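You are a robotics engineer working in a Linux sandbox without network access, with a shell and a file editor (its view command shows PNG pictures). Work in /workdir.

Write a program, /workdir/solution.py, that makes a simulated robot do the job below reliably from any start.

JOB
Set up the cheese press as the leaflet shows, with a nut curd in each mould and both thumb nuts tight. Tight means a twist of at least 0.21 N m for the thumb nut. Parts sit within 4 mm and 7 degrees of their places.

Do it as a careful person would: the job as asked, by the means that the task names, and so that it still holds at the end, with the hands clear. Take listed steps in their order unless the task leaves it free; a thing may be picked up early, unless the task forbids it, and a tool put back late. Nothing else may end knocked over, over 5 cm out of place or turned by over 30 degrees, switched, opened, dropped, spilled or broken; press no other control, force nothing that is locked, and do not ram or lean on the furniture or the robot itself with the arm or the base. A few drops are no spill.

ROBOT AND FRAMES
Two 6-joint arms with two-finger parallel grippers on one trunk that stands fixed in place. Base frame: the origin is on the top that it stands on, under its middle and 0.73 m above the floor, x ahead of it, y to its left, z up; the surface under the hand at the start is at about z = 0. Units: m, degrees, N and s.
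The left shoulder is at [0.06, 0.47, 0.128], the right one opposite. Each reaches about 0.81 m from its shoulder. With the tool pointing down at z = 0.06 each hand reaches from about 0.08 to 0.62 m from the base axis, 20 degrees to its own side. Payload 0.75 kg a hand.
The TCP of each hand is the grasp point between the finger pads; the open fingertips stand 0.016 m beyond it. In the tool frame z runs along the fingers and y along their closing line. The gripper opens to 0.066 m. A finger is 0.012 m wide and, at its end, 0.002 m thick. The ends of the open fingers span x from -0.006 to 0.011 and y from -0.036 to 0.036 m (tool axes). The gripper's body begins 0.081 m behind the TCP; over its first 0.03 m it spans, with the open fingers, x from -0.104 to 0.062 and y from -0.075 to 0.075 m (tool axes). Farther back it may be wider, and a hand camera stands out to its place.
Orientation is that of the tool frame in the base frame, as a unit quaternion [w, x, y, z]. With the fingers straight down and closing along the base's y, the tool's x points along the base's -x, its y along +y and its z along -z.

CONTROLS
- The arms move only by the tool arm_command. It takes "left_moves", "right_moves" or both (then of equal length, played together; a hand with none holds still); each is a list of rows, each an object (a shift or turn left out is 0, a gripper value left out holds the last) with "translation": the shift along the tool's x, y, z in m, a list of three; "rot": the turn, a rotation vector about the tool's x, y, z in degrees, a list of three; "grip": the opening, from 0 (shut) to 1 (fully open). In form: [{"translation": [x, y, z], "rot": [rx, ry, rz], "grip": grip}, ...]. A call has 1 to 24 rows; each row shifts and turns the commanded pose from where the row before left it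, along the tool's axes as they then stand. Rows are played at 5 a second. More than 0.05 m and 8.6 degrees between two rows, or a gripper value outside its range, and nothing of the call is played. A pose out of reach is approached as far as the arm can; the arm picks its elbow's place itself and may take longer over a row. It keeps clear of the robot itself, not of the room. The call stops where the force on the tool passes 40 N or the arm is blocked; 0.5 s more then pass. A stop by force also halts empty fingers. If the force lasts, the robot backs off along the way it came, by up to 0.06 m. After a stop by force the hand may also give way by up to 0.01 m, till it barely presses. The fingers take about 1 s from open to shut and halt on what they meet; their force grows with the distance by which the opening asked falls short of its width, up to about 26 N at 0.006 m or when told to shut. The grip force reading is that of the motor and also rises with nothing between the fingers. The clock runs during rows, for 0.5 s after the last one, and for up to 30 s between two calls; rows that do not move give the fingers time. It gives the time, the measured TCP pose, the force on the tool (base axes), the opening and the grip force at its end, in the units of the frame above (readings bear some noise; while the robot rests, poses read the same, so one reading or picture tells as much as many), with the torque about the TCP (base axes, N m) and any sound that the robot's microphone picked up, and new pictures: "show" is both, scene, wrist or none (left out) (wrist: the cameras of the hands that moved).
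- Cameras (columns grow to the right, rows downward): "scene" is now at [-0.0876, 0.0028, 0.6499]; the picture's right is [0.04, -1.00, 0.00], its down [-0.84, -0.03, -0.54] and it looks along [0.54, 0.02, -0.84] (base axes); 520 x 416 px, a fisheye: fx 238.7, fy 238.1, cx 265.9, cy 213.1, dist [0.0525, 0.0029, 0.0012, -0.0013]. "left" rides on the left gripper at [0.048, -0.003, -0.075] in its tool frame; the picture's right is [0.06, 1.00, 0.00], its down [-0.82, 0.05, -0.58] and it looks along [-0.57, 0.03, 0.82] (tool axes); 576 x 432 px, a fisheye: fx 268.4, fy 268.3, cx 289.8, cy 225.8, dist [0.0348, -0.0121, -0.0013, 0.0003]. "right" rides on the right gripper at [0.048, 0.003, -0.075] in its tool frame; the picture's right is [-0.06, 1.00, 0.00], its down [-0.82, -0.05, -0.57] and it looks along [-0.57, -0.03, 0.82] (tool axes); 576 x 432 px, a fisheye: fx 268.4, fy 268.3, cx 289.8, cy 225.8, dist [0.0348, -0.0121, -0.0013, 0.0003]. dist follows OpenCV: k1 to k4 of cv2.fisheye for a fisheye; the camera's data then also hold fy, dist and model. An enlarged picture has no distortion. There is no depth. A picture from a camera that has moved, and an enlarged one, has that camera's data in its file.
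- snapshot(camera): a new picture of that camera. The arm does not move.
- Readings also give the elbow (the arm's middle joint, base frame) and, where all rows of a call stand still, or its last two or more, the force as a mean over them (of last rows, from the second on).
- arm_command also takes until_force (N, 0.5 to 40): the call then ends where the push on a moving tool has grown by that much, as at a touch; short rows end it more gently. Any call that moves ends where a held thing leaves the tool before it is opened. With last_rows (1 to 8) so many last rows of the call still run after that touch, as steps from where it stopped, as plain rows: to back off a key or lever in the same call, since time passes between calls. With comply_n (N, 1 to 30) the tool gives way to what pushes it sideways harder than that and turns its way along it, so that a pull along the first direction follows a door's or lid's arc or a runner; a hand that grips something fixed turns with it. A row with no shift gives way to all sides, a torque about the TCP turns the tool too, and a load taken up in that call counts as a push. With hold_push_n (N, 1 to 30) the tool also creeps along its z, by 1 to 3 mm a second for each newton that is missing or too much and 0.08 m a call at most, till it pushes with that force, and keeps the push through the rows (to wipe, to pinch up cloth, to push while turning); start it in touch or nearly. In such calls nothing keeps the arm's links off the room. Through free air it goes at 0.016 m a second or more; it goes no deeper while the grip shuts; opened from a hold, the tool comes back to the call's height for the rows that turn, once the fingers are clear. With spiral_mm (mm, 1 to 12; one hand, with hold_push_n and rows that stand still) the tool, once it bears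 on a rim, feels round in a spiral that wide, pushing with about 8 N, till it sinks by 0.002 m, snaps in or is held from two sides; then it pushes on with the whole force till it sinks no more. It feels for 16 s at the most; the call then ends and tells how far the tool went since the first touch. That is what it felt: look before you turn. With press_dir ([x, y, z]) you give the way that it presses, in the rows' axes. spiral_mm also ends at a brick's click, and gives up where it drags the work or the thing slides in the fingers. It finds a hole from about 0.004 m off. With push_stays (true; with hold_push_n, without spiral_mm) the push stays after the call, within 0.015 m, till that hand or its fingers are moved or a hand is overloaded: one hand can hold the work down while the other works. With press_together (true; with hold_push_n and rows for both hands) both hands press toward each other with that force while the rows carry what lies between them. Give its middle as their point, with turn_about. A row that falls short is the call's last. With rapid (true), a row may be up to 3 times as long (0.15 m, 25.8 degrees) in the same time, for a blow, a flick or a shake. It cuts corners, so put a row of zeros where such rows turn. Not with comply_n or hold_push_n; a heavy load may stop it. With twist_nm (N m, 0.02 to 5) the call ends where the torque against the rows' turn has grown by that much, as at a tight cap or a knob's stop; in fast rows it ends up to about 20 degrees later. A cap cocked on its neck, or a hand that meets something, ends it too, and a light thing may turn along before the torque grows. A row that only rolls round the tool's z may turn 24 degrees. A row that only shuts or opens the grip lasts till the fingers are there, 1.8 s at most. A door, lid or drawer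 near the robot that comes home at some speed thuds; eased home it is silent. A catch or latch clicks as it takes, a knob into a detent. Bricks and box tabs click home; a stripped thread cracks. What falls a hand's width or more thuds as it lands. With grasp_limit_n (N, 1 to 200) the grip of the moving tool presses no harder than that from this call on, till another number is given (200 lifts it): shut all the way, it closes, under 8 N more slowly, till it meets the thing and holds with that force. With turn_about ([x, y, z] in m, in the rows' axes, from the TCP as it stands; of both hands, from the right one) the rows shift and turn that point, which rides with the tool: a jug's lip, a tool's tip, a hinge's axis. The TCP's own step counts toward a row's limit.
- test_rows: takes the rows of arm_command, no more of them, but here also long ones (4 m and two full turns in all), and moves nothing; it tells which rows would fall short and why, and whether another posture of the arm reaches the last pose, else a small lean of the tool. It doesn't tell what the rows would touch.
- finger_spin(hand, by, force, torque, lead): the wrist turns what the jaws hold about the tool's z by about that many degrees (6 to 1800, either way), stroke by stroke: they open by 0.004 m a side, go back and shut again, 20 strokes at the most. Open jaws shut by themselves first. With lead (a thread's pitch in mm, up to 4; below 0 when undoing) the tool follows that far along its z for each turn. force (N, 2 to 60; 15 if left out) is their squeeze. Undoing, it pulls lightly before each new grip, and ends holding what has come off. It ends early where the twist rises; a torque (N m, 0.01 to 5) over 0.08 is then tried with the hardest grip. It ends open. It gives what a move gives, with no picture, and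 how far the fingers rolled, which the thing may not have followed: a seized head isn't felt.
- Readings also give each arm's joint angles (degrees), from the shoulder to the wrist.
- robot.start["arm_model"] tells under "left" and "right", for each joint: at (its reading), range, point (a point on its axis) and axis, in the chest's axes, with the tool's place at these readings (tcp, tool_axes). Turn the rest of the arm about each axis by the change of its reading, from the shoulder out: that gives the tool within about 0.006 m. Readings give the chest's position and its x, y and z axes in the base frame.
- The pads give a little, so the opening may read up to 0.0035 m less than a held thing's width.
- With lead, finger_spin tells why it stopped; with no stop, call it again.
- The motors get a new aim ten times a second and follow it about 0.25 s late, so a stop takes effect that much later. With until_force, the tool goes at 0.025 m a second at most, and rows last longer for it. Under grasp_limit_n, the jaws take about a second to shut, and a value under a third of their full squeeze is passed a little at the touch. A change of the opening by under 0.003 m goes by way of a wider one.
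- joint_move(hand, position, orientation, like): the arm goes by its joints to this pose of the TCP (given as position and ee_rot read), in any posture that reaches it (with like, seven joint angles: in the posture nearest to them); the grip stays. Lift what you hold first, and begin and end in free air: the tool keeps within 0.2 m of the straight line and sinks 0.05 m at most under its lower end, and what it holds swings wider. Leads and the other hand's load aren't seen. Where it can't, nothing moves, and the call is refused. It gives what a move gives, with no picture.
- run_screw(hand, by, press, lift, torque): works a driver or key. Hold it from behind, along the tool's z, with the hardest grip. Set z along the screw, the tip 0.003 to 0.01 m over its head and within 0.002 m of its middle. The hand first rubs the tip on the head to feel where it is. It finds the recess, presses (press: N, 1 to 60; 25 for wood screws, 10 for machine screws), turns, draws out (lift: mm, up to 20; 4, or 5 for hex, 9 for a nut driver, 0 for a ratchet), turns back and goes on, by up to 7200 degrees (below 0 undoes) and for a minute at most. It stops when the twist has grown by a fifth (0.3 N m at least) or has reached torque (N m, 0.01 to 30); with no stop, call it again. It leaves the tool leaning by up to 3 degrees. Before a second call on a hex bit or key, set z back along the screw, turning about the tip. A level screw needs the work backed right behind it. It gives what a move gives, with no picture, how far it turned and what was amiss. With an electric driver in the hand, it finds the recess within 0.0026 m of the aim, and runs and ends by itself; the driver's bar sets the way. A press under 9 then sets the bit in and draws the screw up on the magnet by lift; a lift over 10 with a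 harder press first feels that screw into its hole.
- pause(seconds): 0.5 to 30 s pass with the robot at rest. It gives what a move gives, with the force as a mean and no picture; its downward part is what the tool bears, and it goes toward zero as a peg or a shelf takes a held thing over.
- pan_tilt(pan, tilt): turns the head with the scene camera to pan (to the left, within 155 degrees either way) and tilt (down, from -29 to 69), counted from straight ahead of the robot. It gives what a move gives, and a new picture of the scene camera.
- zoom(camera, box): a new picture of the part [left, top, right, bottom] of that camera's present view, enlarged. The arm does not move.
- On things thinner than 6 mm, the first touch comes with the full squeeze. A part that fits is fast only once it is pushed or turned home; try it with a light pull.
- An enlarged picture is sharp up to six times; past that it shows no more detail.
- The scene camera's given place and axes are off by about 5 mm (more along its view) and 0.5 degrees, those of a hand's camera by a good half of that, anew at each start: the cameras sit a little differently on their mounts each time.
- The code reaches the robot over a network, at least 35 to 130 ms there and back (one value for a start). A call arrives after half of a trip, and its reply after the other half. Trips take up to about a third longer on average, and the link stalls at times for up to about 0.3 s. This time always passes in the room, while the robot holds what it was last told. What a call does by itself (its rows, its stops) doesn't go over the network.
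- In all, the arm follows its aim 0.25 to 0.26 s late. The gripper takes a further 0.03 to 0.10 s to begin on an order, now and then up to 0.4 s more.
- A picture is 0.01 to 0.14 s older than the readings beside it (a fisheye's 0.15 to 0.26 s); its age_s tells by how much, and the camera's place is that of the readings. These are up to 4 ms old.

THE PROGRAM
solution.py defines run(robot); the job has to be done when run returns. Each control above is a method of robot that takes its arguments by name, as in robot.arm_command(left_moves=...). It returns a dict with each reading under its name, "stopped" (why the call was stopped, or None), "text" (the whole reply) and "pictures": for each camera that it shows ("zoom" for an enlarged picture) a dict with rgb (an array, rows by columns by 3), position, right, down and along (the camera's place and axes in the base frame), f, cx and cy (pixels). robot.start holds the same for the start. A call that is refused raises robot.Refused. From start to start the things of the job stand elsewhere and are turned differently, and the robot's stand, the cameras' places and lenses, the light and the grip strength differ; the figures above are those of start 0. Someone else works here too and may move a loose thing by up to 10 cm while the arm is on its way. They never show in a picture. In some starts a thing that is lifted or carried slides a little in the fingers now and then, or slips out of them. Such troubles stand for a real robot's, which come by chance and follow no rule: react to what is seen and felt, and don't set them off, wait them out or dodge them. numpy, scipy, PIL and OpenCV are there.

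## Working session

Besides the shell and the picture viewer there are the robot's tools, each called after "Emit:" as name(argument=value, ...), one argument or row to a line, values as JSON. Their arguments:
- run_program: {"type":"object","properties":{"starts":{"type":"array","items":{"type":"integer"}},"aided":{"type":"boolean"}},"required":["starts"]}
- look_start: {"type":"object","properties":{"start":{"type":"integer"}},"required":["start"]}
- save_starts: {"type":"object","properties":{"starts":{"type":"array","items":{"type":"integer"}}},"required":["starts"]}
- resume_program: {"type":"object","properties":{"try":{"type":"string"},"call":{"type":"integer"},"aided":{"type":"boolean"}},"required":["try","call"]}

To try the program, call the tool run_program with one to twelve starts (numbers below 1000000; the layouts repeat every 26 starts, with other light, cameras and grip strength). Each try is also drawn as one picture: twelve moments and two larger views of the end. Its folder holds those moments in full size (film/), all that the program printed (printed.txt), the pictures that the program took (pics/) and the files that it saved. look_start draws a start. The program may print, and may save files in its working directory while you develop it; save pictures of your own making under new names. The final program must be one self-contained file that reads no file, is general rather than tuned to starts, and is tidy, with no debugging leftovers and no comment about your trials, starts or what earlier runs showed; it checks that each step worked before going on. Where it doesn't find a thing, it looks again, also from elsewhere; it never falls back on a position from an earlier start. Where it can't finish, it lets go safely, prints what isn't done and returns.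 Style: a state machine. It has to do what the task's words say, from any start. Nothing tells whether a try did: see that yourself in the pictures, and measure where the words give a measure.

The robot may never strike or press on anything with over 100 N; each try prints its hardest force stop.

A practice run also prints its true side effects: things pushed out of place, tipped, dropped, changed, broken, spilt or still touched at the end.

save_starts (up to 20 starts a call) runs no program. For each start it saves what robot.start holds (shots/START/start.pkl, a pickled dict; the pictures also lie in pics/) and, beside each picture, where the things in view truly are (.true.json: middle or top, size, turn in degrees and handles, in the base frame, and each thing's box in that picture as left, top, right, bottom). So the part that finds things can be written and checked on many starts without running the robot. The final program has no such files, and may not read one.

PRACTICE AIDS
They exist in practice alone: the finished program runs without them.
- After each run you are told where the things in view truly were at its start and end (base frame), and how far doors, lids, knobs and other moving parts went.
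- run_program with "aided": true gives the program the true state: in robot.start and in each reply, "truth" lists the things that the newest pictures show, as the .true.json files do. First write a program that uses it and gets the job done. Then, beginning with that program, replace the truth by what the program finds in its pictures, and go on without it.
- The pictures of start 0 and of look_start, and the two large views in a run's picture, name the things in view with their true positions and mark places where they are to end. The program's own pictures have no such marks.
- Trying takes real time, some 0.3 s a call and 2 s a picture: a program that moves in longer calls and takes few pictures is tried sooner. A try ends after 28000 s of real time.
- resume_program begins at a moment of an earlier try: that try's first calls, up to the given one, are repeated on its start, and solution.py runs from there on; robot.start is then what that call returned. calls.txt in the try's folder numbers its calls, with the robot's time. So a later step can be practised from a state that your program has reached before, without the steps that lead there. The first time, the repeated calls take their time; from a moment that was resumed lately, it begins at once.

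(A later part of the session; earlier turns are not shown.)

```bash
cd /workdir && cat src/1_geometry.py src/2_parts.py src/3_vision.py
```

```text
"""Sets up the nut cheese press: discs, moulds, curds, followers, cross bar, springs, thumb nuts.

The scene camera maps the table. The arms' readings are some degrees off, so each picture of a
hand's camera is fitted to that map, which tells where the hand truly is, and the part between the
fingers is measured in the same way. A state machine (class Job) takes the parts in the leaflet's
order and checks each step. Lengths are in m, angles in degrees, poses are 4 x 4 matrices.
"""
import contextlib
import copy
import itertools
from collections import Counter, namedtuple

import cv2
import numpy as np
from scipy import ndimage
from scipy.optimize import linprog
from scipy.spatial import cKDTree
from scipy.spatial.transform import Rotation

MM = 0.001
X, Y, Z = np.eye(3)


class Setback(Exception):
    """A step did not work; the message says what was seen or felt."""


# ---------------------------------------------------------------- geometry

def norm(v):
    return np.linalg.norm(v, axis=-1)


def unit(v):
    v = np.asarray(v, float)
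    return v / np.maximum(norm(v), 1e-12)[..., None]


def wrap(angle):
    return (angle + 180.0) % 360.0 - 180.0


def heading(v):
    return np.degrees(np.arctan2(v[1], v[0]))


def angle_between(a, b):
    return np.degrees(np.arctan2(norm(np.cross(a, b)), np.dot(a, b)))


def turn(vector):
    """The rotation matrix of a rotation vector."""
    return cv2.Rodrigues(np.radians(np.asarray(vector, float)))[0]


def turn_vector(matrix):
    return Rotation.from_matrix(matrix[:3, :3]).as_rotvec(degrees=True)


def swing(a, b):
    """The shortest rotation that takes direction a to direction b."""
    axis = np.cross(unit(a), unit(b))
    return turn(unit(axis if norm(axis) > 1e-9 else np.cross(a, [0.6, 0.8, 0])) * angle_between(a, b))


def frame(rotation=np.eye(3), place=(0, 0, 0)):
    pose = np.eye(4)
    pose[:3, :3], pose[:3, 3] = rotation, place
    return pose


def shifted(pose, by):
    return frame(pose[:3, :3], pose[:3, 3] + by)


def about(rotation, pivot):
    return frame(rotation, pivot - rotation @ pivot)


def inverse(pose):
    return np.linalg.inv(pose)


def moved(pose, points):
    return np.asarray(points) @ pose[:3, :3].T + pose[:3, 3]


def ring(count):
    angles = np.arange(count) * 2 * np.pi / count
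    return np.stack([np.cos(angles), np.sin(angles), 0 * angles], 1)


def ramp(value, zero, one):
    return np.clip((value - zero) / (one - zero), 0, 1)


# ---------------------------------------------------------------- shapes
# A shape gives its visible edges as rows of point, step along the edge and outward direction
# (zero at a crease), tells which sight lines it blocks, and has points on its skin.

def line_edge(a, b, outward):
    count = max(2, int(norm(b - a) / (2 * MM)))
    points = a + (np.arange(count)[:, None] + 0.5) / count * (b - a)
    return np.hstack([points, np.tile(np.r_[(b - a) / count, outward], (count, 1))])


def slab(start, step, low, high):
    """The stretch of start + t * step that lies between low and high."""
    step = np.where(np.abs(step) < 1e-12, 1e-12, step)
    a, b = (low - start) / step, (high - start) / step
    return np.minimum(a, b), np.maximum(a, b)


class Tube:
    """An upright cylinder or prism with a bore and bevelled ends; its measures are given in mm."""

    def __init__(self, radius, low, high, bore=0, bevels=(0, 0), x=0, outside=True, sides=60):
        self.radius, self.low, self.high, self.bore = radius * MM, low * MM, high * MM, bore * MM
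        self.bevels, self.centre, self.outside = np.array(bevels) * MM, X * x * MM, outside
        self.radial = ring(60)
        self.facets = np.repeat(unit(self.radial.reshape(sides, -1, 3).sum(1)), 60 // sides, axis=0)

    def corners(self):
        """Radius, height, the normals (radial, up) of the faces that meet, and if it is a crease."""
        for radius, side in [(self.radius, 1)] * self.outside + [(self.bore, -1)] * bool(self.bore):
            for height, up, bevel in zip((self.low, self.high), (-1, 1), self.bevels):
                if bevel:
                    yield radius, height - up * bevel, (side, 0), (side, up), up > 0
                    yield radius - side * bevel, height, (side, up), (0, up), False
                else:
                    yield radius, height, (side, 0), (0, up), True

    def edges(self, eye):
        eye = eye - self.centre
        rows = []
        for radius, height, first, second, crease in self.corners():
            radial = self.facets if first[0] > 0 else self.radial
            points = radius * self.radial / (self.radial * radial).sum(1, keepdims=True) + height * Z
            normals = [n[0] * radial + n[1] * Z for n in (first, second)]
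            facing = [((eye - points) * n).sum(1) > 0 for n in normals]
            outline = facing[0] ^ facing[1]
            step = np.cross(Z, radial) * radius * 2 * np.pi / len(radial)
            row = np.hstack([points, step, sum(normals) * outline[:, None]])
            rows.append(row[outline | (facing[0] & crease)])
        facing = self.outside & (self.facets @ eye > self.radius)
        for index in np.flatnonzero(facing != np.roll(facing, 1)):
            out = unit(self.facets[index] + self.facets[index - 1])
            corner = out * self.radius / (out @ self.facets[index])
            rows.append(line_edge(corner + (self.low + self.bevels[0]) * Z,
                                  corner + (self.high - self.bevels[1]) * Z, out))
        return np.vstack(rows) + np.r_[self.centre, np.zeros(6)]

    def blocks(self, eye, points):
        start, step = eye - self.centre, points - eye
        a, b = (step[:, :2] ** 2).sum(1) + 1e-15, step[:, :2] @ start[:2]

        def within(radius):
            root = np.sqrt(np.maximum(b * b - a * (start[:2] @ start[:2] - radius ** 2), 0))
            return (-b - root) / a, (-b + root) / a

        skin = 0.15 * MM
        enter, leave = slab(start[2], step[:, 2], self.low + self.bevels[0] + skin,
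                            self.high - self.bevels[1] - skin)
        outer = within(self.radius - skin)
        enter = np.maximum(np.maximum(enter, outer[0]), 0)
        leave = np.minimum(np.minimum(leave, outer[1]), 1)
        inner = within(self.bore + skin)
        return (enter < leave) & ~((inner[0] <= enter) & (leave <= inner[1]))

    def skin(self):
        levels = np.linspace(self.low, self.high, 2 + int((self.high - self.low) / (10 * MM)))
        rim = self.radius * ring(16 if self.radius > 10 * MM else 6)
        return np.vstack([self.centre + rim + level * Z for level in levels])


class Block:
    """A box that stands on z = 0; its measures are given in mm. Unless `whole`, only its top is seen."""

    def __init__(self, length, width, height, rounding=0, whole=False):
        self.half = np.array([length, width, 0]) * MM / 2
        self.height, self.rounding, self.whole = height * MM, rounding * MM, whole

    def edges(self, eye):
        rows = []
        for out in (X, Y, -X, -Y):
            along = np.cross(Z, out)
            along = along * (abs(along @ self.half) - 2 * self.rounding)
            middle = out * self.half + self.height * Z - 0.3 * self.rounding * (out + Z)
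            facing = (eye - middle) @ out > 0
            rows.append(line_edge(middle - along, middle + along, out * (not facing)))
            if facing and self.whole:
                middle = middle - (self.height - 0.6 * self.rounding) * Z
                rows.append(line_edge(middle - along, middle + along, -Z))
        return np.vstack(rows)

    def blocks(self, eye, points):
        skin = 0.3 * self.rounding + 0.15 * MM
        enter, leave = slab(eye, points - eye, skin - self.half, self.half + self.height * Z - skin)
        return np.maximum(enter.max(1), 0) < np.minimum(leave.min(1), 1)

    def skin(self):
        spans = [np.linspace(-h, h, 2 + int(h / (6 * MM))) for h in self.half[:2]]
        return np.array([(x, y, self.height) for x in spans[0] for y in spans[1]])


class Wires:
    """Fixed straight edges, each as start, end and outward direction."""

    def __init__(self, lines):
        self.rows = np.vstack([line_edge(*line) for line in lines])

    def edges(self, eye):
        return self.rows

    def blocks(self, eye, points):
        return np.zeros(len(points), bool)


# ---------------------------------------------------------------- the parts

PLATE, PIN_X, ROD_X, ROD_TOP = 16, 41, 100, 146  # measures of the press base, mm
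BOARD_TOP = 10 * MM

SHAPES = {
    "trunk": [Tube(40, 0, 400)],
    "flange": [Tube(62, 0, 25)],
    "pedestal": [Tube(100, 0, 15), Tube(65, 0, 170)],
    "board": [Block(720, 320, 10, rounding=2)],
    "leaflet": [Block(432, 326, 1)],
    "base": [Block(250, 90, PLATE, rounding=1.5)]
    + [Tube(4, PLATE, PLATE + 8, bevels=(0, 1), x=side * PIN_X) for side in (-1, 1)]
    + [Tube(4, PLATE, ROD_TOP, bevels=(0, 1.2), x=side * ROD_X) for side in (-1, 1)],
    "disc": [Tube(24, 0, 10, bore=4.7, bevels=(1, 1))],
    "mould": [Tube(29, 0, 50, bore=25, bevels=(1, 1))],
    "curd": [Tube(23, 0, 28, bevels=(2, 2))],
    "follower": [Tube(24.2, 0, 10, bevels=(1, 0)), Tube(12, 10, 36, bevels=(0, 0.8))],
    "bar": [Block(240, 30, 12, rounding=0.5, whole=True)]
    + [Tube(12, 0, 12, bore=4.5, x=side * ROD_X, outside=False) for side in (-1, 1)],
    "spring": [Tube(8.3, 0, 24, bore=6.5, bevels=(1, 1))],
    "nut": [Tube(8.5, 0, 5, bore=4.3), Tube(15.6, 5, 16, bore=4.3, bevels=(0.9, 0.9), sides=10)],
}

# In mm: the width at the grip, the grip's height on the part, the seat along the base and above its
# underside, the height at which the part meets what guides it, and how far off it may then be.
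# `guide` names the part on which it is centred.
Part = namedtuple("Part", "width grip x seat entry play guide")
PARTS = {
    "disc": Part(48, 5.5, PIN_X, PLATE, PLATE + 8, 1.2, None),
    "mould": Part(58, 35, PIN_X, PLATE, PLATE + 10, 1.4, "disc"),
    "curd": Part(46, 21, PIN_X, PLATE + 10, PLATE + 50, 1.5, "mould"),
    "follower": Part(24, 23, PIN_X, PLATE + 38, PLATE + 50, 1.3, "mould"),
    "bar": Part(30, 5.5, 0, PLATE + 74, ROD_TOP, 1.1, None),
    "spring": Part(17, 16, ROD_X, PLATE + 86, ROD_TOP, 1.4, None),
    "nut": Part(31, 6.5, ROD_X, ROD_TOP - 11.7, ROD_TOP, 1.1, None),
}
ONE_WAY_UP = ("follower", "nut")  # the other parts are alike at both ends
SIDE_TILTS = {"follower": [115], "bar": []}  # of a part that lies on its side, if not 90 degrees
STEPS = [(kind, end) for kind in PARTS for end in ((0,) if kind == "bar" else (-1, 1))]


def goes_over(upper, lower):
    return STEPS.index(upper) > STEPS.index(lower) and upper[1] * lower[1] >= 0


class Thing:
    """A part and its pose; the origin is the middle of its underside, z is its axis."""

    def __init__(self, kind, pose, shapes=None):
        self.kind, self.pose, self.shapes = kind, pose, shapes or SHAPES[kind]

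    @property
    def foot(self):
        return self.pose[:3, 3]

    @property
    def axis(self):
        return self.pose[:3, 2]

    @property
    def height(self):
        return max(s.high if isinstance(s, Tube) else s.height for s in self.shapes)

    @property
    def middle(self):
        return self.foot + self.axis * self.height / 2

    def at(self, pose):
        return Thing(self.kind, pose, self.shapes)

    def flipped(self):
        return self.at(self.pose @ about(turn(Y * 180), Z * self.height / 2))

    def ways_up(self):
        """The part and, if it is alike at both ends, the same part with its ends exchanged."""
        return [self] if self.kind in ONE_WAY_UP else [self, self.flipped()]

    def skin(self):
        return moved(self.pose, np.vstack([shape.skin() for shape in self.shapes]))

    def core(self):
        """Points a little under the skin."""
        return self.middle + 0.9 * (self.skin() - self.middle)

    def edges(self, eye):
        rows = np.vstack([shape.edges(moved(inverse(self.pose), eye)) for shape in self.shapes])
        rows = (rows.reshape(-1, 3) @ self.pose[:3, :3].T).reshape(-1, 9)
        return rows + np.r_[self.foot, np.zeros(6)]

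    def blocks(self, eye, points):
        back = inverse(self.pose)
        eye, points = moved(back, eye), moved(back, points)
        return np.any([shape.blocks(eye, points) for shape in self.shapes], axis=0)


# ---------------------------------------------------------------- the gripper
# Points of a finger in mm: x and z in the tool frame, y outward from its tip.

FINGER_EDGES = [((-2.0, 0.26, 14), (-25.1, 6.7, -50), (-1, 0, 0)),
                ((9.3, 3.75, 14), (17.6, 22.0, -28), (1, 1, 0))]
FINGER_BLADE = [(-2, 0, 16), (9, 0, 16), (9, 3, 16), (-29, 7, -58), (-29, 28, -58), (20, 5, -40), (20, 27, -40)]
FINGER_ROOT = [(x, y, z) for y in (6, 29)
               for x, z in ((20, -39), (29, -46), (31, -55), (22, -80), (-22, -80), (-22, -58))]
# Boxes round the gripper, as low and high corner in mm: those of a finger, and those of its body.
FINGER_BOXES = [((-3, 0, 10), (10, 5, 16)), ((-7, 0, 0), (12, 10, 10)), ((-13, 1, -15), (15, 16, 0)),
                ((-18, 3, -30), (18, 23, -15)), ((-29, 4, -81), (31, 29, -30))]
BODY_BOXES = [((-22, -75, -111), (22, 75, -81)), ((20, -24, -130), (75, 24, -73)),
              ((-106, -28, -150), (-20, 28, -96)), ((-35, -35, -235), (35, 35, -111))]


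def finger_points(points, side, opening):
    return (np.array(points) * MM + Y * opening / 2) * [1, side, 1]


def finger_edges(opening):
    return Wires([(*finger_points((a, b), side, opening), np.array(out) * [1, side, 1])
                  for side in (-1, 1) for a, b, out in FINGER_EDGES])


def gripper_boxes(opening):
    fingers = [np.sort(finger_points(FINGER_BOXES, side, opening), axis=1) for side in (-1, 1)]
    return np.vstack([*fingers, np.array(BODY_BOXES) * MM])


def mask_fingers(view, tool, opening):
    for side, lump in itertools.product((-1, 1), (FINGER_BLADE, FINGER_ROOT)):
        corners = moved(tool, finger_points(lump, side, opening))
        points = np.vstack([np.linspace(a, b, 6) for a, b in itertools.combinations(corners, 2)])
        hull = cv2.convexHull(np.int32(view.project(points)))
        cv2.fillConvexPoly(view.usable, hull, 0)
        cv2.polylines(view.usable, [hull], True, 0, 5)


# ---------------------------------------------------------------- pictures

# Colours as logarithms of brightness, of red over green and of green over blue, counted from the
# board's, with the things that show them.
PALETTE = [("board", 0, 0, 0), ("board", -0.7, 0.02, 0), ("table", 0.36, 0.28, 0.08), ("table", -0.4, 0.32, 0.11),
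           ("cloth mould", 0.2, 0.2, 0.03), ("cloth", -0.3, 0.75, -0.02), ("cloth", 0.1, 0.42, -0.04),
           ("base leaflet mould spring nut", 0.35, 0.17, -0.07), ("base leaflet mould spring nut", -0.7, 0.16, -0.1),
           ("disc", 0, -0.29, -0.47), ("curd", 0.7, 0.22, 0.15), ("curd", 0.1, 0.29, 0.28),
           ("follower", -0.12, 0.47, 0.29), ("bar", -0.55, 0.5, 0.1)]


def tones(rgb):
    return np.log(rgb + 12) @ np.float32([(1 / 3, 1, 0), (1 / 3, -1, 1), (1 / 3, 0, -1)])
< truncated lines 366-386 >
..."]), green
        axes = np.array([picture["right"], picture["down"], picture["along"]]).T
        self.pose = self.given = frame(Rotation.from_matrix(axes).as_matrix(), picture["position"])
        self.focal = np.array([picture["f"], picture.get("fy", picture["f"])])
        self.centre = np.array([picture["cx"], picture["cy"]])
        self.size = np.array(self.image.shape[1::-1])
        self.usable = np.ones(self.image.shape[:2], np.uint8)
        self.angles = np.radians(np.linspace(0, 85, 851))
        self.radii = np.tan(self.angles)
        if picture.get("model") == "fisheye":
            self.radii = self.angles * np.polyval([*picture["dist"][::-1], 1], self.angles ** 2)
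            rows, columns = np.indices(self.usable.shape)
            self.usable[np.hypot(columns - self.centre[0], rows - self.centre[1]) > 0.48 * self.size[0]] = 0

    @property
    def eye(self):
        return self.pose[:3, 3]

    def project(self, points):
        local = moved(inverse(self.pose), points)
        radius = np.interp(np.arctan2(norm(local[..., :2]), local[..., 2]), self.angles, self.radii)
        return self.centre + self.focal * unit(local[..., :2]) * radius[..., None]

    def rays(self, pixels):
        flat = (np.asarray(pixels) - self.centre) / self.focal
        angle = np.interp(norm(flat), self.radii, self.angles)[..., None]
        return np.concatenate([unit(flat) * np.sin(angle), np.cos(angle)], -1) @ self.pose[:3, :3].T

    def on_level(self, pixels, height):
        rays = self.rays(pixels)
        return self.eye + rays * ((height - self.eye[2]) / np.minimum(rays[..., 2:], -1e-3))

    def shows(self, pixels):
        inside = np.all((pixels > 2) & (pixels < self.size - 3), axis=-1)
        index = np.int32(np.clip(pixels + 0.5, 0, self.size - 1))
        return inside & (self.usable[index[..., 1], index[..., 0]] > 0)

    def sees(self, points, things):
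        return self.shows(self.project(points)) & ~np.any([thing.blocks(self.eye, points) for thing in things], axis=0)

    def zoom(self, robot, pixel):
        """A new picture round a pixel, six times enlarged, from this view's camera as it stands."""
        half = self.size[0] // 12 + 1
        middle = np.int32(np.clip(pixel, half, self.size - half))
        box = [*(middle - half).tolist(), *(middle + half).tolist()]
        view = View(robot.zoom(camera=self.camera, box=box)["pictures"]["zoom"], green=self.green)
        view.pose = self.pose @ inverse(self.given) @ view.given
        return view

    def colours(self, pixels, blur=0):
        image = cv2.GaussianBlur(self.image, (0, 0), blur) if blur else self.image
        return cv2.remap(image, np.float32(pixels), None, cv2.INTER_LINEAR, borderMode=cv2.BORDER_REPLICATE)


class Chart:
    """The table as seen from one place, cell by cell: its colours, and the cells that no known thing explains."""

    CELL = 1.5 * MM
    POINTS = np.mgrid[-0.09:0.69:CELL, -0.72:0.72:CELL, BOARD_TOP:1].transpose(1, 2, 3, 0)[:, :, 0]

    def __init__(self, wide, closeups=()):
        self.views, self.eye = list(closeups) or [wide], wide.eye
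        rgb, sharp = np.zeros((2, *self.POINTS.shape), np.float32)
        self.open = np.zeros(rgb.shape[:2], bool)
        for view in [wide, *closeups]:
            coarse = np.float32(view.project(self.POINTS[::4, ::4] + 1.5 * self.CELL * (X + Y)))
            pixels = cv2.resize(coarse, None, fx=4, fy=4)[:len(rgb), :rgb.shape[1]]
            shown = cv2.remap(view.usable, pixels, None, cv2.INTER_NEAREST) > 0
            rgb[shown], sharp[shown] = view.colours(pixels, blur=1.2)[shown], view.colours(pixels)[shown]
            self.open |= shown
        if wide.green is None:
            hues = tones(rgb[self.open][::7])
            for view in [wide, *closeups]:
                view.green = np.median(hues[np.abs(hues[:, 1] - np.percentile(hues[:, 1], 10)) < 0.05], axis=0)
        self.numbers, self.tones = nearest_colours(rgb, wide.green), tones(rgb)
        self.roughness = cv2.GaussianBlur(np.abs(tones(sharp) - self.tones)[..., 0], (0, 0), 2)
        self.shown = self.open.copy()

    def reopened(self, earlier):
        """This chart, in which nothing explains what has changed since an earlier one from the same place."""
        chart = copy.copy(self)
        if earlier and norm(earlier.eye - self.eye) < 2 * MM:
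            changed = self.shown & earlier.shown & (norm((self.tones - earlier.tones) * [1, 2, 2]) > 0.2)
            chart.open = self.open | ndimage.binary_closing(ndimage.binary_opening(changed), iterations=3)
        return chart

    def cells(self, points):
        rays = points - self.eye
        spots = self.eye + rays * (BOARD_TOP - self.eye[2]) / np.minimum(rays[..., 2:], -MM)
        return np.int32(np.round((spots - self.POINTS[0, 0])[..., :2] / self.CELL))

    def window(self, low, high):
        return tuple(slice(*np.clip((a, b), 0, size)) for a, b, size in zip(low, high, self.open.shape))

    def outline(self, thing):
        """A window of cells round a thing, and those in it that the thing covers."""
        cells = self.cells(thing.skin())
        window = self.window(cells.min(0) - 12, cells.max(0) + 12)
        behind = self.eye + 1.3 * (self.POINTS[window] - self.eye)
        return window, thing.blocks(self.eye, behind.reshape(-1, 3)).reshape(behind.shape[:2])

    def explain(self, thing):
        window, covered = self.outline(thing)
        if covered.any():
            self.open[window] &= ~ndimage.binary_dilation(covered)

    def hides(self, thing):
        window, covered = self.outline(thing)
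        return (covered & self.open[window]).sum() <= 0.6 * covered.sum()

    def matches(self, thing, reach, count=1):
        """The places within reach where a thing's colour fills its outline and ends there, as score and thing."""
        window, covered = self.outline(thing)
        if not covered.any():
            return [(0.0, thing)]
        low, high = np.array([(s.start, s.stop) for s in window]).T
        steps = int(reach / self.CELL)
        around = self.window(low - steps, high + steps)
        known = np.float32(self.open[around])
        alike = coloured = known * coloured_like(thing.kind, self.numbers[around])
        if thing.kind == "spring":
            alike = (0.3 * known + 0.7 * coloured) * ramp(self.roughness[around], 0.02, 0.05)

        def share(marked, cells):
            hits, seen = (cv2.matchTemplate(image, np.float32(cells), cv2.TM_CCORR) for image in (marked, known))
            return hits / np.maximum(0.8 * seen + 0.2 * cells.sum(), 1)

        scores = share(alike, covered) - share(coloured, ndimage.binary_dilation(covered, iterations=3) & ~covered)
        found = []
        for _ in range(count):
            peak = np.unravel_index(scores.argmax(), scores.shape)
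            shift = (np.add(peak, [s.start for s in around]) - low) * self.CELL
            shift *= (self.eye[2] - thing.middle[2]) / (self.eye[2] - BOARD_TOP) if thing.kind in PARTS else 1
            found.append((float(scores[peak]), thing.at(shifted(thing.pose, np.r_[shift, 0]))))
            cv2.circle(scores, (int(peak[1]), int(peak[0])), int(np.sqrt(covered.sum())), -1.0, -1)
        return found


def colour_match(views, part, others):
    """The share of a part that shows its colour, as far as it is in sight."""
    points, others = part.core(), [other for other in others if other is not part]
    samples = [view.colours(view.project(points)[None])[0, view.sees(points, others)] for view in views]
    numbers = np.hstack([nearest_colours(rgb, view.green) for rgb, view in zip(samples, views)])
    return (coloured_like(part.kind, numbers).sum() + 1) / (len(numbers) + 2)


def coil_match(views, spring, others):
    """How well the stripes in the pictures run along the coils of a spring, from -1 to 1."""
    rings = np.vstack([(ring(24) * radius + Z * height) * MM for radius in (6.4, 8.4) for height in range(2, 23, 2)])
    points, ahead = moved(spring.pose, rings), moved(spring.pose @ frame(turn(Z)), rings)
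    changes = np.zeros((0, 2))
    for view in views:
        pixels = view.project(points)
        along = unit(view.project(ahead) - pixels)
        steps = np.stack([along[:, ::-1] * [1, -1], along], 1)
        change = tones(view.colours(pixels[:, None] + steps)) - tones(view.colours(pixels[:, None] - steps))
        changes = np.vstack([changes, np.abs(change[view.sees(points, [spring, *others]), :, 0])])
    across, along = changes.sum(0)
    return (across - along) / (across + along + 0.05 * len(changes) + 1)


# ---------------------------------------------------------------- fitting shapes to pictures

class Probes:
    """Points on the visible edges of things, each with the picture's edges found across it."""

    PEAKS = 5

    def __init__(self, view, things, others, pivot, spread, spacing):
        edges = np.vstack([thing.edges(view.eye) for thing in things])
        pixels = view.project(edges[:, :3])
        along = view.project(edges[:, :3] + edges[:, 3:6] / 2) - view.project(edges[:, :3] - edges[:, 3:6] / 2)
        keep = view.shows(pixels)
        keep &= np.diff(np.cumsum(norm(along) * keep) // spacing, prepend=0) > 0
        for thing in [*things, *others]:
            keep[keep] = ~thing.blocks(view.eye, edges[keep, :3])
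        edges, pixels, along = edges[keep], pixels[keep], unit(along[keep])
        points = edges[:, :3]
        normals = along[:, ::-1] * [1, -1]
        slope = np.stack([((view.project(points + axis * 1e-4) - pixels) * normals).sum(1) / 1e-4
                          for axis in (X, Y, Z)], 1)
        self.pixels, self.normals = pixels, normals
        self.slopes = np.hstack([slope, np.radians(np.cross(points - pivot, slope))]) @ spread
        self.offsets = self.strengths = np.zeros((0, self.PEAKS))
        if len(points):
            self.search(view, along)

    def search(self, view, along):
        reach = int(np.clip(3 * np.percentile(norm(self.slopes), 80) + 4, 7, 60))
        steps = np.arange(-reach, reach + 1.0)
        lines = self.pixels[:, None] + steps[:, None] * self.normals[:, None]
        colours = np.mean([view.colours(lines + s * along[:, None]) for s in (-1.5, 0, 1.5)], axis=0)
        mean = ndimage.gaussian_filter1d(colours, 1.0, axis=1)
        change = ndimage.gaussian_filter1d(colours, 0.8, axis=1, order=1)
        shade = (change * unit(mean + 1)).sum(2)
        hue = np.sqrt(np.maximum((change ** 2).sum(2) - shade ** 2, 0))
        contrast = np.hypot(shade, 3 * hue)
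        left, middle, right = contrast[:, :-2], contrast[:, 1:-1], contrast[:, 2:]
        sharp = (contrast - 0.7 * ndimage.grey_opening(contrast, size=(1, 7))) / (norm(mean) + 40)
        strength = (sharp ** 2 / (sharp ** 2 + 0.025 ** 2) * view.shows(lines))[:, 1:-1]
        strength *= (middle > left) & (middle >= right)
        offset = steps[1:-1] + 0.5 * (left - right) / np.minimum(left - 2 * middle + right, -1e-6)
        best = np.argsort(-strength, axis=1)[:, :self.PEAKS]
        self.offsets = np.clip(np.take_along_axis(offset, best, 1), -99, 99)
        self.strengths = np.take_along_axis(strength, best, 1)


def leeway(shift, tilt, axes=np.eye(3)):
    """How far a pose may be off: shifts (mm) along and turns about the given axes."""
    sizes = np.r_[np.ones(3) * shift * MM, np.ones(3) * tilt]
    return np.kron(np.eye(2), axes[:3, :3]) * sizes


def sliding(shift, yaw):
    return leeway([shift, shift, 0.001], [0.001, 0.001, yaw])


class Fit:
    """The rigid motion that lays the edges of `things` onto those in the views.

    `spread` (see leeway) says how far they may be off, turning about `pivot`; `others` may hide
    them. `support` is the share of their edges that was found, `variance` what is left of the spread.
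    """

    def __init__(self, views, things, spread, pivot, others=(), starts=40, spacing=5):
        random = np.random.default_rng(0)
        state = np.zeros(6)
        for share, count in ((1, starts), (0.25, starts // 4), (0.05, 1)):
            motion = self.motion_of(spread @ state, pivot)
            placed = [thing.at(motion @ thing.pose) for thing in things]
            probes = [Probes(v, placed, others, moved(motion, pivot), spread * share, spacing) for v in views]
            slopes, offsets, strengths = (np.vstack([getattr(p, name) for p in probes])
                                          for name in ("slopes", "offsets", "strengths"))
            self.count = len(slopes)
            if self.count < 8:
                self.motion, self.support, self.variance = np.eye(4), 0.0, spread @ spread.T
                return
            trials = random.normal(size=(max(count, 1), 6)) * share
            trials[0] = 0
            step, found, stiffness = self.settle(slopes / share, offsets, strengths, state, trials,
                                                 max(1.5, 0.6 * np.median(norm(slopes))))
            state = state + step
        self.motion = self.motion_of(spread @ state, pivot)
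        self.support = float(found.mean())
        self.variance = spread @ np.linalg.inv(stiffness) @ spread.T

    def move_cameras(self, views):
        """Takes the things to be where the map has them, and the cameras to be off."""
        for view in views:
            view.pose = inverse(self.motion) @ view.pose

    @staticmethod
    def motion_of(change, pivot):
        return shifted(about(turn(change[3:]), pivot), change[:3])

    @staticmethod
    def settle(slopes, offsets, strengths, state, trials, widest):
        """Draws each trial toward the nearest edges, ever more narrowly, and keeps the best."""
        products = (slopes[:, :, None] * slopes[:, None]).reshape(-1, 36)
        for width in [*np.geomspace(widest, 0.7, 8), 0.7, 0.7]:
            gaps = offsets - (trials @ slopes.T)[..., None]
            near = strengths * np.exp(-0.5 * np.minimum((gaps / width) ** 2, 50))
            pull = near / (near.sum(2, keepdims=True) + 0.2) / (2 * width ** 2)
            stiffness = (pull.sum(2) @ products).reshape(-1, 6, 6) + np.eye(6)
            force = (pull * gaps).sum(2) @ slopes - state - trials
            trials = trials + np.linalg.solve(stiffness, force[..., None])[..., 0]
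        found = (strengths * np.exp(-0.5 * np.minimum(gaps ** 2, 50))).max(2)
        best = np.argmax(found.sum(1) - ((state + trials) ** 2).sum(1))
        return trials[best], found[best], stiffness[best]


def fitted(views, thing, spread, pivot, others, starts):
    """The fit of one thing, and the thing as fitted. A nut is tried in several turns, for its facets."""
    guesses = [thing.at(thing.pose @ frame(turn(Z * yaw))) for yaw in range(0, 36, 6 if thing.kind == "nut" else 36)]
    fits = [(Fit(views, [guess], spread, pivot, others, starts), guess) for guess in guesses]
    fit, guess = max(fits, key=lambda pair: pair[0].support)
    return fit, guess.at(fit.motion @ guess.pose)
```

```bash
cd /workdir && cat src/4_table.py
```

```text
# ---------------------------------------------------------------- the map of the table

Sighting = namedtuple("Sighting", "score thing")
LIKELY, CERTAIN = 1.0, 1.35  # scores of a sighting: up to 1 for its edges and up to 1 for its colour


def best_of(sightings, count=1):
    return sorted(itertools.starmap(Sighting, sightings), key=lambda sighting: -sighting.score)[:count]


class Table:
    """What is known of the room: board, press base, leaflet, the loose parts and the seated ones."""

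    def __init__(self, robot, arms):
        self.robot = robot
        self.fixtures = [Thing("flange", frame())]
        self.fixtures += [Thing("pedestal", frame(place=arm.shoulder * [1, 1, 0])) for arm in arms]
        self.board = self.base = self.leaflet = self.overview = None
        self.chart = self.chart_at_grasp = None
        self.loose, self.seated = [], {}
        self.doubtful = set()  # the steps whose parts may or may not be in their seats
        self.refuted = []  # the loose parts that were not as they seemed
        self.astray = set()  # the kinds of which a part has gone astray, and may now rest in any way
        self.side_views = []  # from the resting hands, to confirm such a part

    @property
    def open_steps(self):
        return [step for step in STEPS if step not in self.seated]

    def next_up(self):
        """The open steps of the kind that comes next, and the loose parts of that kind."""
        kinds = [kind for kind, _ in self.open_steps[:1]]
        return ([step for step in self.open_steps if step[0] in kinds],
                [part for part in self.loose if part.kind in kinds])

    def skipped(self):
        """The open steps that would have to go under a part that is seated."""
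        return [step for step in self.open_steps if any(goes_over(later, step) for later in self.seated)]

    def bears(self, step):
        """Whether a seated part rests on that of a step, or is held by it, and so shows that it is there."""
        return any(goes_over(later, step) for later in self.seated if later[0] != "curd")

    def askew(self):
        """The moulds that stand tipped on their discs, with their steps."""
        return {part: step for part in self.loose for step in self.open_steps
                if part.kind == step[0] == "mould" and norm(part.foot - self.seat(step)[:3, 3]) < 12 * MM}

    def foreseen(self, kind):
        """The table as it will be when the parts of a kind have their turn."""
        later, earlier = copy.copy(self), list(PARTS)[:list(PARTS).index(kind)]
        later.seated = {step: Thing(step[0], self.seat(step)) for step in STEPS if step[0] in earlier} | self.seated
        later.loose = [part for part in self.loose if part.kind not in earlier]
        return later

    @property
    def press(self):
        return [self.base, *self.seated.values()]

    @property
    def things(self):
        return [self.board, *self.press, *self.loose]

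    def beyond(self, thing, points):
        """How far points lie outside the outline of the board or the base; below zero inside it."""
        gaps = np.abs(moved(inverse(thing.pose), points)[..., :2]) - thing.shapes[0].half[:2]
        return norm(np.maximum(gaps, 0)) + np.minimum(gaps.max(-1), 0)

    def bare_ground(self, points, margin=0.0):
        return BOARD_TOP * (self.beyond(self.board, points) < margin)

    def ground(self, points, margin=0.0):
        plate = points[..., 2] - moved(inverse(self.base.pose), points)[..., 2] + PLATE * MM
        return np.where(self.beyond(self.base, points) < margin, plate, self.bare_ground(points, margin))

    def obstacles(self, without=()):
        things = [Thing("trunk", frame()), *self.fixtures, self.leaflet, *self.press, *self.loose]
        return np.vstack([thing.skin() for thing in things if thing not in without])

    def guides(self, step):
        return [thing for key, thing in self.seated.items() if key == (PARTS[step[0]].guide, step[1])]

    def seat(self, step):
        """The pose at which a part belongs; what goes over a disc or into a mould follows that."""
        kind, end = step
        place = np.array([end * PARTS[kind].x, 0, PARTS[kind].seat]) * MM
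        for guide in self.guides(step):
            place[:2] = moved(inverse(self.base.pose), guide.foot)[:2]
        return self.base.pose @ frame(place=place)

    # Finding things

    def survey(self):
        """Maps everything anew with the scene camera."""
        wide = View(self.robot.pan_tilt(pan=0, tilt=57)["pictures"]["scene"], "scene")
        if self.overview:
            wide.pose = self.overview.pose @ inverse(self.overview.given) @ wide.given
        self.read(wide, self.closeups(wide, (0.17, 0.4), 120))

    def closeups(self, wide, distances, half_width):
        return [wide.zoom(self.robot, wide.project(X * x) + (column, 0))
                for x in distances for column in range(-half_width, half_width + 1, 80)]

    def whole_chart(self):
        """The scene camera's chart of the table out to its edges."""
        return Chart(self.overview, self.closeups(self.overview, (0, 0.17, 0.4), 200))

    def read(self, wide, closeups):
        if not self.overview:
            self.board = self.find_board(Chart(wide, closeups))
            fit = Fit(closeups, [self.board], leeway([6, 6, 9], 0.6), wide.eye, starts=60, spacing=10)
            if fit.support < 0.3:
                raise Setback("the prep board is not to be seen")
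            fit.move_cameras([wide, *closeups])
        self.overview = wide
        self.chart = chart = Chart(wide, closeups)
        self.board = self.refined(chart, self.board, sliding(2, 0.3)).thing
        self.find_base(chart)
        self.find_leaflet(chart)
        self.check_seats(chart)
        for thing in [*self.fixtures, self.leaflet, *self.press]:
            chart.explain(thing)
        for kind in ("bar", "disc", "curd", "follower", "mould", "spring", "nut"):
            self.find_loose(chart, kind)

    def look_for(self, kind, chart):
        """Adds what a further picture shows of a missing part."""
        if self.doubtful:
            self.check_seats(chart)
        for thing in [*self.fixtures, self.leaflet, *self.press, *self.loose]:
            chart.explain(thing)
        self.astray.add(kind)
        self.find_loose(chart, kind)

    def take(self, part, step):
        self.loose.remove(part)
        self.doubtful |= {step} - {None}
        self.chart_at_grasp = self.chart

    def refute(self, part):
        self.loose.remove(part)
        self.refuted.append(part)
        self.astray.add(part.kind)

    def refined(self, chart, thing, spread, starts=12):
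        others = [other for other in self.things if other and other.kind != thing.kind]
        views = chart.views + self.side_views * (thing.kind in self.astray)
        fit, thing = fitted(views, thing, spread, thing.middle if thing.kind in PARTS else thing.foot, others, starts)
        return Sighting(fit.support, thing)

    @staticmethod
    def find_board(chart):
        patches, count = ndimage.label(ndimage.binary_opening(coloured_like("board", chart.numbers), iterations=2))
        if not count:
            raise Setback("the prep board is not to be seen")
        sizes = np.bincount(patches[patches > 0])
        middle, sides, yaw = cv2.minAreaRect(np.float32(chart.POINTS[sizes[patches] > sizes.max() / 20][:, :2]))
        return Thing("board", frame(turn(Z * (yaw + 90 * (sides[0] < sides[1]))), (*middle, 0)))

    def find_leaflet(self, chart):
        """The leaflet leans back on its stand behind the board; the arms have to keep clear of it."""
        behind = self.board.pose[:3, 1] * np.sign(self.board.pose[0, 1])
        leaning = frame(turn(Z * (heading(behind) - 90)) @ turn(X * 54.7)) @ frame(place=SHAPES["leaflet"][0].half * Y)
        guesses = [frame(turn(Z * yaw), self.board.foot + 0.21 * behind) @ leaning for yaw in range(-4, 5, 2)]
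        (_, self.leaflet), = best_of(chart.matches(Thing("leaflet", pose), 0.12)[0] for pose in guesses)

    def find_base(self, chart):
        """Follows the base with all that is on it; where that fits poorly, looks for a better place."""
        self.base = self.base or Thing("base", self.scan_for_base(chart).pose)
        score, base = self.fit_press(chart, self.base)
        if score < 0.6:
            (score, base), = best_of([(score + 0.05, base), self.fit_press(chart, self.scan_for_base(chart))])
        if score < 0.35:
            raise Setback("the press base is not to be seen")
        motion = base.pose @ inverse(self.base.pose)
        for thing in self.press:
            thing.pose = motion @ thing.pose

    def fit_press(self, chart, guess):
        """Fits the whole press near a guess for its base, and then the base alone, as the parts have some play."""
        ends = frame(turn(Z * 180 * (guess.pose[:3, 0] @ self.base.pose[:3, 0] < 0)))
        base, *parts = (thing.at(guess.pose @ ends @ inverse(self.base.pose) @ thing.pose) for thing in self.press)
        base = self.as_lit(base)
        fit = Fit(chart.views, [base, *parts], sliding(1.5, 0.7), base.foot, self.loose, starts=12)
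        return Sighting(fit.support, self.refined(chart, base.at(fit.motion @ base.pose), sliding(0.5, 0.15)).thing)

    def as_lit(self, base):
        """The base as the scene camera shows it: in a glare, its outline is that of the flat part of its top."""
        view, points = self.overview, base.skin()
        glaring = tones(view.colours(view.project(points)[None]))[0, :, 0] > view.green[0] + 0.55
        seen = view.sees(points, self.seated.values())
        plate = Block(247, 87, PLATE) if (glaring & seen).sum() > 0.18 * seen.sum() else SHAPES["base"][0]
        return Thing("base", base.pose, [plate, *SHAPES["base"][1:]])

    def scan_for_base(self, chart):
        place = self.board.foot + BOARD_TOP * Z
        plates = [Thing("base", frame(turn(Z * yaw), place), SHAPES["base"][:1]) for yaw in range(0, 180, 4)]
        hints = best_of((chart.matches(plate, 0.4)[0] for plate in plates), 3)
        (_, base), = best_of(self.refined(chart, self.as_lit(plate), sliding(3, 2), 40)
                             for _, hint in hints for plate in standing(hint, self.bare_ground))
        if base.axis[2] < 0.9999:  # it rests on the table and on the board's edge
            leaning = min(standing(base, self.bare_ground), key=lambda guess: angle_between(guess.axis, base.axis))
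            return self.refined(chart, leaning, leeway([1, 1, 0.2], 0.5), 60).thing
        if base.foot[2] < MM or self.beyond(self.board, base.skin()).max() < 10 * MM:
            return base
        dipped = self.dipped(chart, base)
        return dipped if angle_between(Z, dipped.axis) > 0.4 else base

    def dipped(self, chart, base):
        """Fits a base that juts over an edge of the board: it may dip toward that edge, about its far side."""
        points = moved(inverse(self.board.pose), base.skin())
        out = max((X, Y, -X, -Y), key=lambda side: (points @ side).max() - abs(side @ self.board.shapes[0].half))
        out = self.board.pose[:3, :3] @ out
        hinge = base.foot + out * (((base.skin() - base.foot) @ out).min() + 20 * MM)
        fit = Fit(chart.views, [base], leeway([2, 2, 0.1], [0.05, 1, 0.6], turn(Z * heading(out))), hinge, starts=60)
        return base.at(fit.motion @ base.pose)

    def check_seats(self, chart):
        """Follows the seated parts within their play, and looks whether they are really there."""
        for step in [step for step in STEPS[::-1] if step in self.seated or step in self.doubtful]:
            if step in self.seated and any(goes_over(later, step) for later in self.doubtful):
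                continue
            part, spread = Thing(step[0], self.seat(step)), sliding(0.7, 0.1)
            known = self.seated.pop(step, part)
            if part.kind == "nut":
                part, spread = known, leeway([0.2, 0.2, 1], 0.1, self.base.pose)
            fit, part = fitted(chart.views, part, spread, part.middle, self.things, starts=12)
            coloured = colour_match(chart.views, part, self.things) > 0.4
            outlined = fit.support > 0.7 and fit.count > 200
            if outlined or coloured and fit.support > (0.3 if part.kind == "curd" else 0.45):
                self.doubtful.discard(step)
            elif fit.count > 60 and fit.support < 0.3 and not self.bears(step):
                self.doubtful.add(step)
            if step not in self.doubtful:
                self.seated[step] = part if fit.support > 0.5 else known

    def find_loose(self, chart, kind):
        """Finds the parts of a kind that are not seated. One that is hidden now is taken to be where it was seen."""
        count = sum(step[0] == kind for step in self.open_steps)
        known = [part for part in self.loose if part.kind == kind]
        self.loose = [part for part in self.loose if part.kind != kind]
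        found = [Sighting(LIKELY, part) if chart.hides(part) else self.rated(chart, part, 0.7) for part in known]
        if sum(score > CERTAIN for score, _ in found) < count:
            found = [(score + 0.2, part) for score, part in found if score >= LIKELY] + self.scan(chart, kind)
        for score, part in best_of(found, len(found)):
            if score >= LIKELY and count and all(norm(part.middle - other.middle) > 15 * MM for other in self.loose):
                self.loose.append(part)
                chart.explain(part)
                count -= 1

    def scan(self, chart, kind):
        """Sightings of a kind of part anywhere in a chart."""
        count = 4
        if kind in self.astray:
            count, chart = 8, chart.reopened(self.chart_at_grasp)
            for part in [part for part in self.press if part.kind == kind]:
                chart.explain(part)
        samples = [part.at(shifted(part.pose, self.board.foot + BOARD_TOP * Z)) for part in upright(kind, 4)]
        hints = best_of((match for sample in samples for match in chart.matches(sample, 0.7, count)), count)
        found = [self.identify(chart, hint) for score, hint in hints if score > 0.15]
        for step in [step for step in self.doubtful if step[0] == kind == "mould"]:  # it may be tipped on its disc
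            support, mould = self.refined(chart, Thing(kind, self.seat(step)), leeway(3, 7), 300)
            found.append(Sighting(2 * support * (colour_match(chart.views, mould, self.things) > 0.4), mould))
        return found

    def rated(self, chart, guess, doubt):
        """A part fitted near a guess, with how well its edges and its colour agree with the pictures."""
        support, part = self.refined(chart, guess, resting_leeway(guess, doubt, chart.eye))
        if part.kind == "spring":
            support += 3 * coil_match(chart.views, part, self.things) - 0.7
        if part.kind in self.astray:
            support -= self.denial(part)
        refuted = sum(norm(part.middle - other.middle) < 6 * MM and angle_between(part.axis, other.axis) < 10
                      for other in self.refuted)
        return Sighting(support + chart.matches(part, 0)[0][0] - 0.1 * (part.axis[2] < 0.99) - 0.2 * refuted, part)

    def denial(self, part):
        """How strongly it speaks against a sighting that it lacks its colour from aside, or reaches into the press."""
        colour = colour_match(self.side_views, part, self.things) if self.side_views else 1
        inside = np.any([thing.blocks(part.middle, part.core()) for thing in self.press], axis=0)
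        return max(0.5 - colour, 0) + inside.mean()

    def identify(self, chart, hint):
        """How a part rests near the place of a hint: standing, lying, or propped on something."""
        best = Sighting(0.0, hint)
        _, hint = chart.matches(hint, 0.025)[0]
        for guesses, doubt, handicap in self.postures(chart, hint):
            (score, part), = best_of(self.rated(chart, guess, doubt) for guess in guesses)
            best, = best_of([best, (score - handicap, part)])
            if best.score > CERTAIN + 0.2 * (hint.kind in self.astray):
                break
        return best

    def postures(self, chart, hint):
        """Groups of ways to rest about there, the usual ones first, each with a doubt in mm and a handicap."""
        def likeliest(parts, shift=0, count=4):
            matches = [chart.matches(part.at(shifted(part.pose, shift)), 0.012)[0] for part in parts]
            return [part for _, part in best_of(matches, count)]

        place, astray = np.r_[hint.middle[:2], self.ground(hint.middle)], hint.kind in self.astray
        usual = likeliest(standing(hint, self.ground))
        usual += [part.flipped() for part in usual if astray and part.kind in ONE_WAY_UP]
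        yield usual, 1.5, 0
        if hint.kind != "bar":
            yield likeliest(toppled(hint.kind, 15), place), 1.5, 0
        if astray:
            guesses, props = usual + likeliest(propped(hint), place, 10), cKDTree(self.obstacles())
            sight = (chart.eye - hint.middle) / (chart.eye - hint.middle)[2]
            raised = [part.at(shifted(part.pose, sight * rise * MM)) for part in guesses for rise in range(12, 130, 12)]
            raised = [part for part in raised if props.query(part.skin())[0].min() < 6 * MM]
            yield sorted(guesses + raised, key=self.denial)[:24], 4, 0.12


def standing(hint, ground):
    """The ways in which a thing stands on its underside about there: on the lowest plane over the ground."""
    flat, boxy = frame(turn(Z * heading(hint.pose[:3, 0])), hint.foot * [1, 1, 0]), isinstance(hint.shapes[0], Block)
    if boxy:
        sole = np.mgrid[-1:1:60j, -1:1:40j, 0:1].reshape(3, -1).T * hint.shapes[0].half @ flat[:3, :3].T
    else:
        sole = np.vstack([ring(24) * share * tube.radius + tube.low * Z
                          for tube in hint.shapes for share in np.linspace(0.05, 0.95, 10)])
    planes = []
    for nudge in np.vstack([0 * X, ring(4) * 6 * MM]):
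        foot = flat[:3, 3] + nudge
        heights = ground(foot + sole)
        plane = Z * heights[0]
        if np.ptp(heights) > MM:
            plane = linprog(Z, -sole * [1, 1, 0] - Z, sole[:, 2] - heights, bounds=(None, None)).x
        if all(norm((plane - other) * [0.03, 0.03, 1]) > 2 * MM for other in planes):
            planes.append(plane)
            rotation = swing(Z, Z - plane * [1, 1, 0]) @ flat[:3, :3]
            if not boxy:
                rotation = turn(Z * heading(-plane)) @ turn(Y * angle_between(Z, rotation[:, 2]))
            yield hint.at(frame(rotation, foot + plane * Z))


def tilted(kind, tilts, yaws):
    """A part that rests over the origin, in each of these attitudes."""
    parts = [Thing(kind, frame(turn(Z * yaw) @ turn(Y * tilt))) for tilt in tilts for yaw in yaws]
    return [part.at(shifted(part.pose, -np.r_[part.middle[:2], part.skin()[:, 2].min()])) for part in parts]


def upright(kind, yaw_step):
    return tilted(kind, [0], range(0, 180, yaw_step if kind == "bar" else 180))


def toppled(kind, yaw_step):
    return tilted(kind, SIDE_TILTS.get(kind, [90]), range(0, 360 if kind in ONE_WAY_UP else 180, yaw_step))


def propped(hint):
    if hint.kind == "bar":
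        return tilted("bar", range(-24, 25, 5), heading(hint.pose[:3, 0]) + np.arange(-16, 17, 4))
    return tilted(hint.kind, range(16, 170 if hint.kind in ONE_WAY_UP else 90, 21), range(0, 360, 24))


def resting_leeway(part, shift, eye):
    """How far a resting part may be off its supposed pose, given a doubt in mm about its place.

    With a great doubt it may rest on anything, and so be nearer to the eye that saw it or farther off.
    """
    if shift > 3:
        return leeway([2, 2, shift], 3 if part.kind == "bar" else 7, swing(Z, eye - part.middle))
    if abs(part.axis[2]) > 0.9995:
        return leeway([shift, shift, 0.2], [0.1, 0.1, shift])
    if any(abs(angle_between(Z, part.axis) - tilt) < 2 for tilt in SIDE_TILTS.get(part.kind, [90])):
        return leeway([shift, shift, 0.3], [0.5, 0.5, 4 * shift])
    return leeway([shift, shift, 0.5], shift * (0.7 if part.kind == "bar" else 1.5))
```

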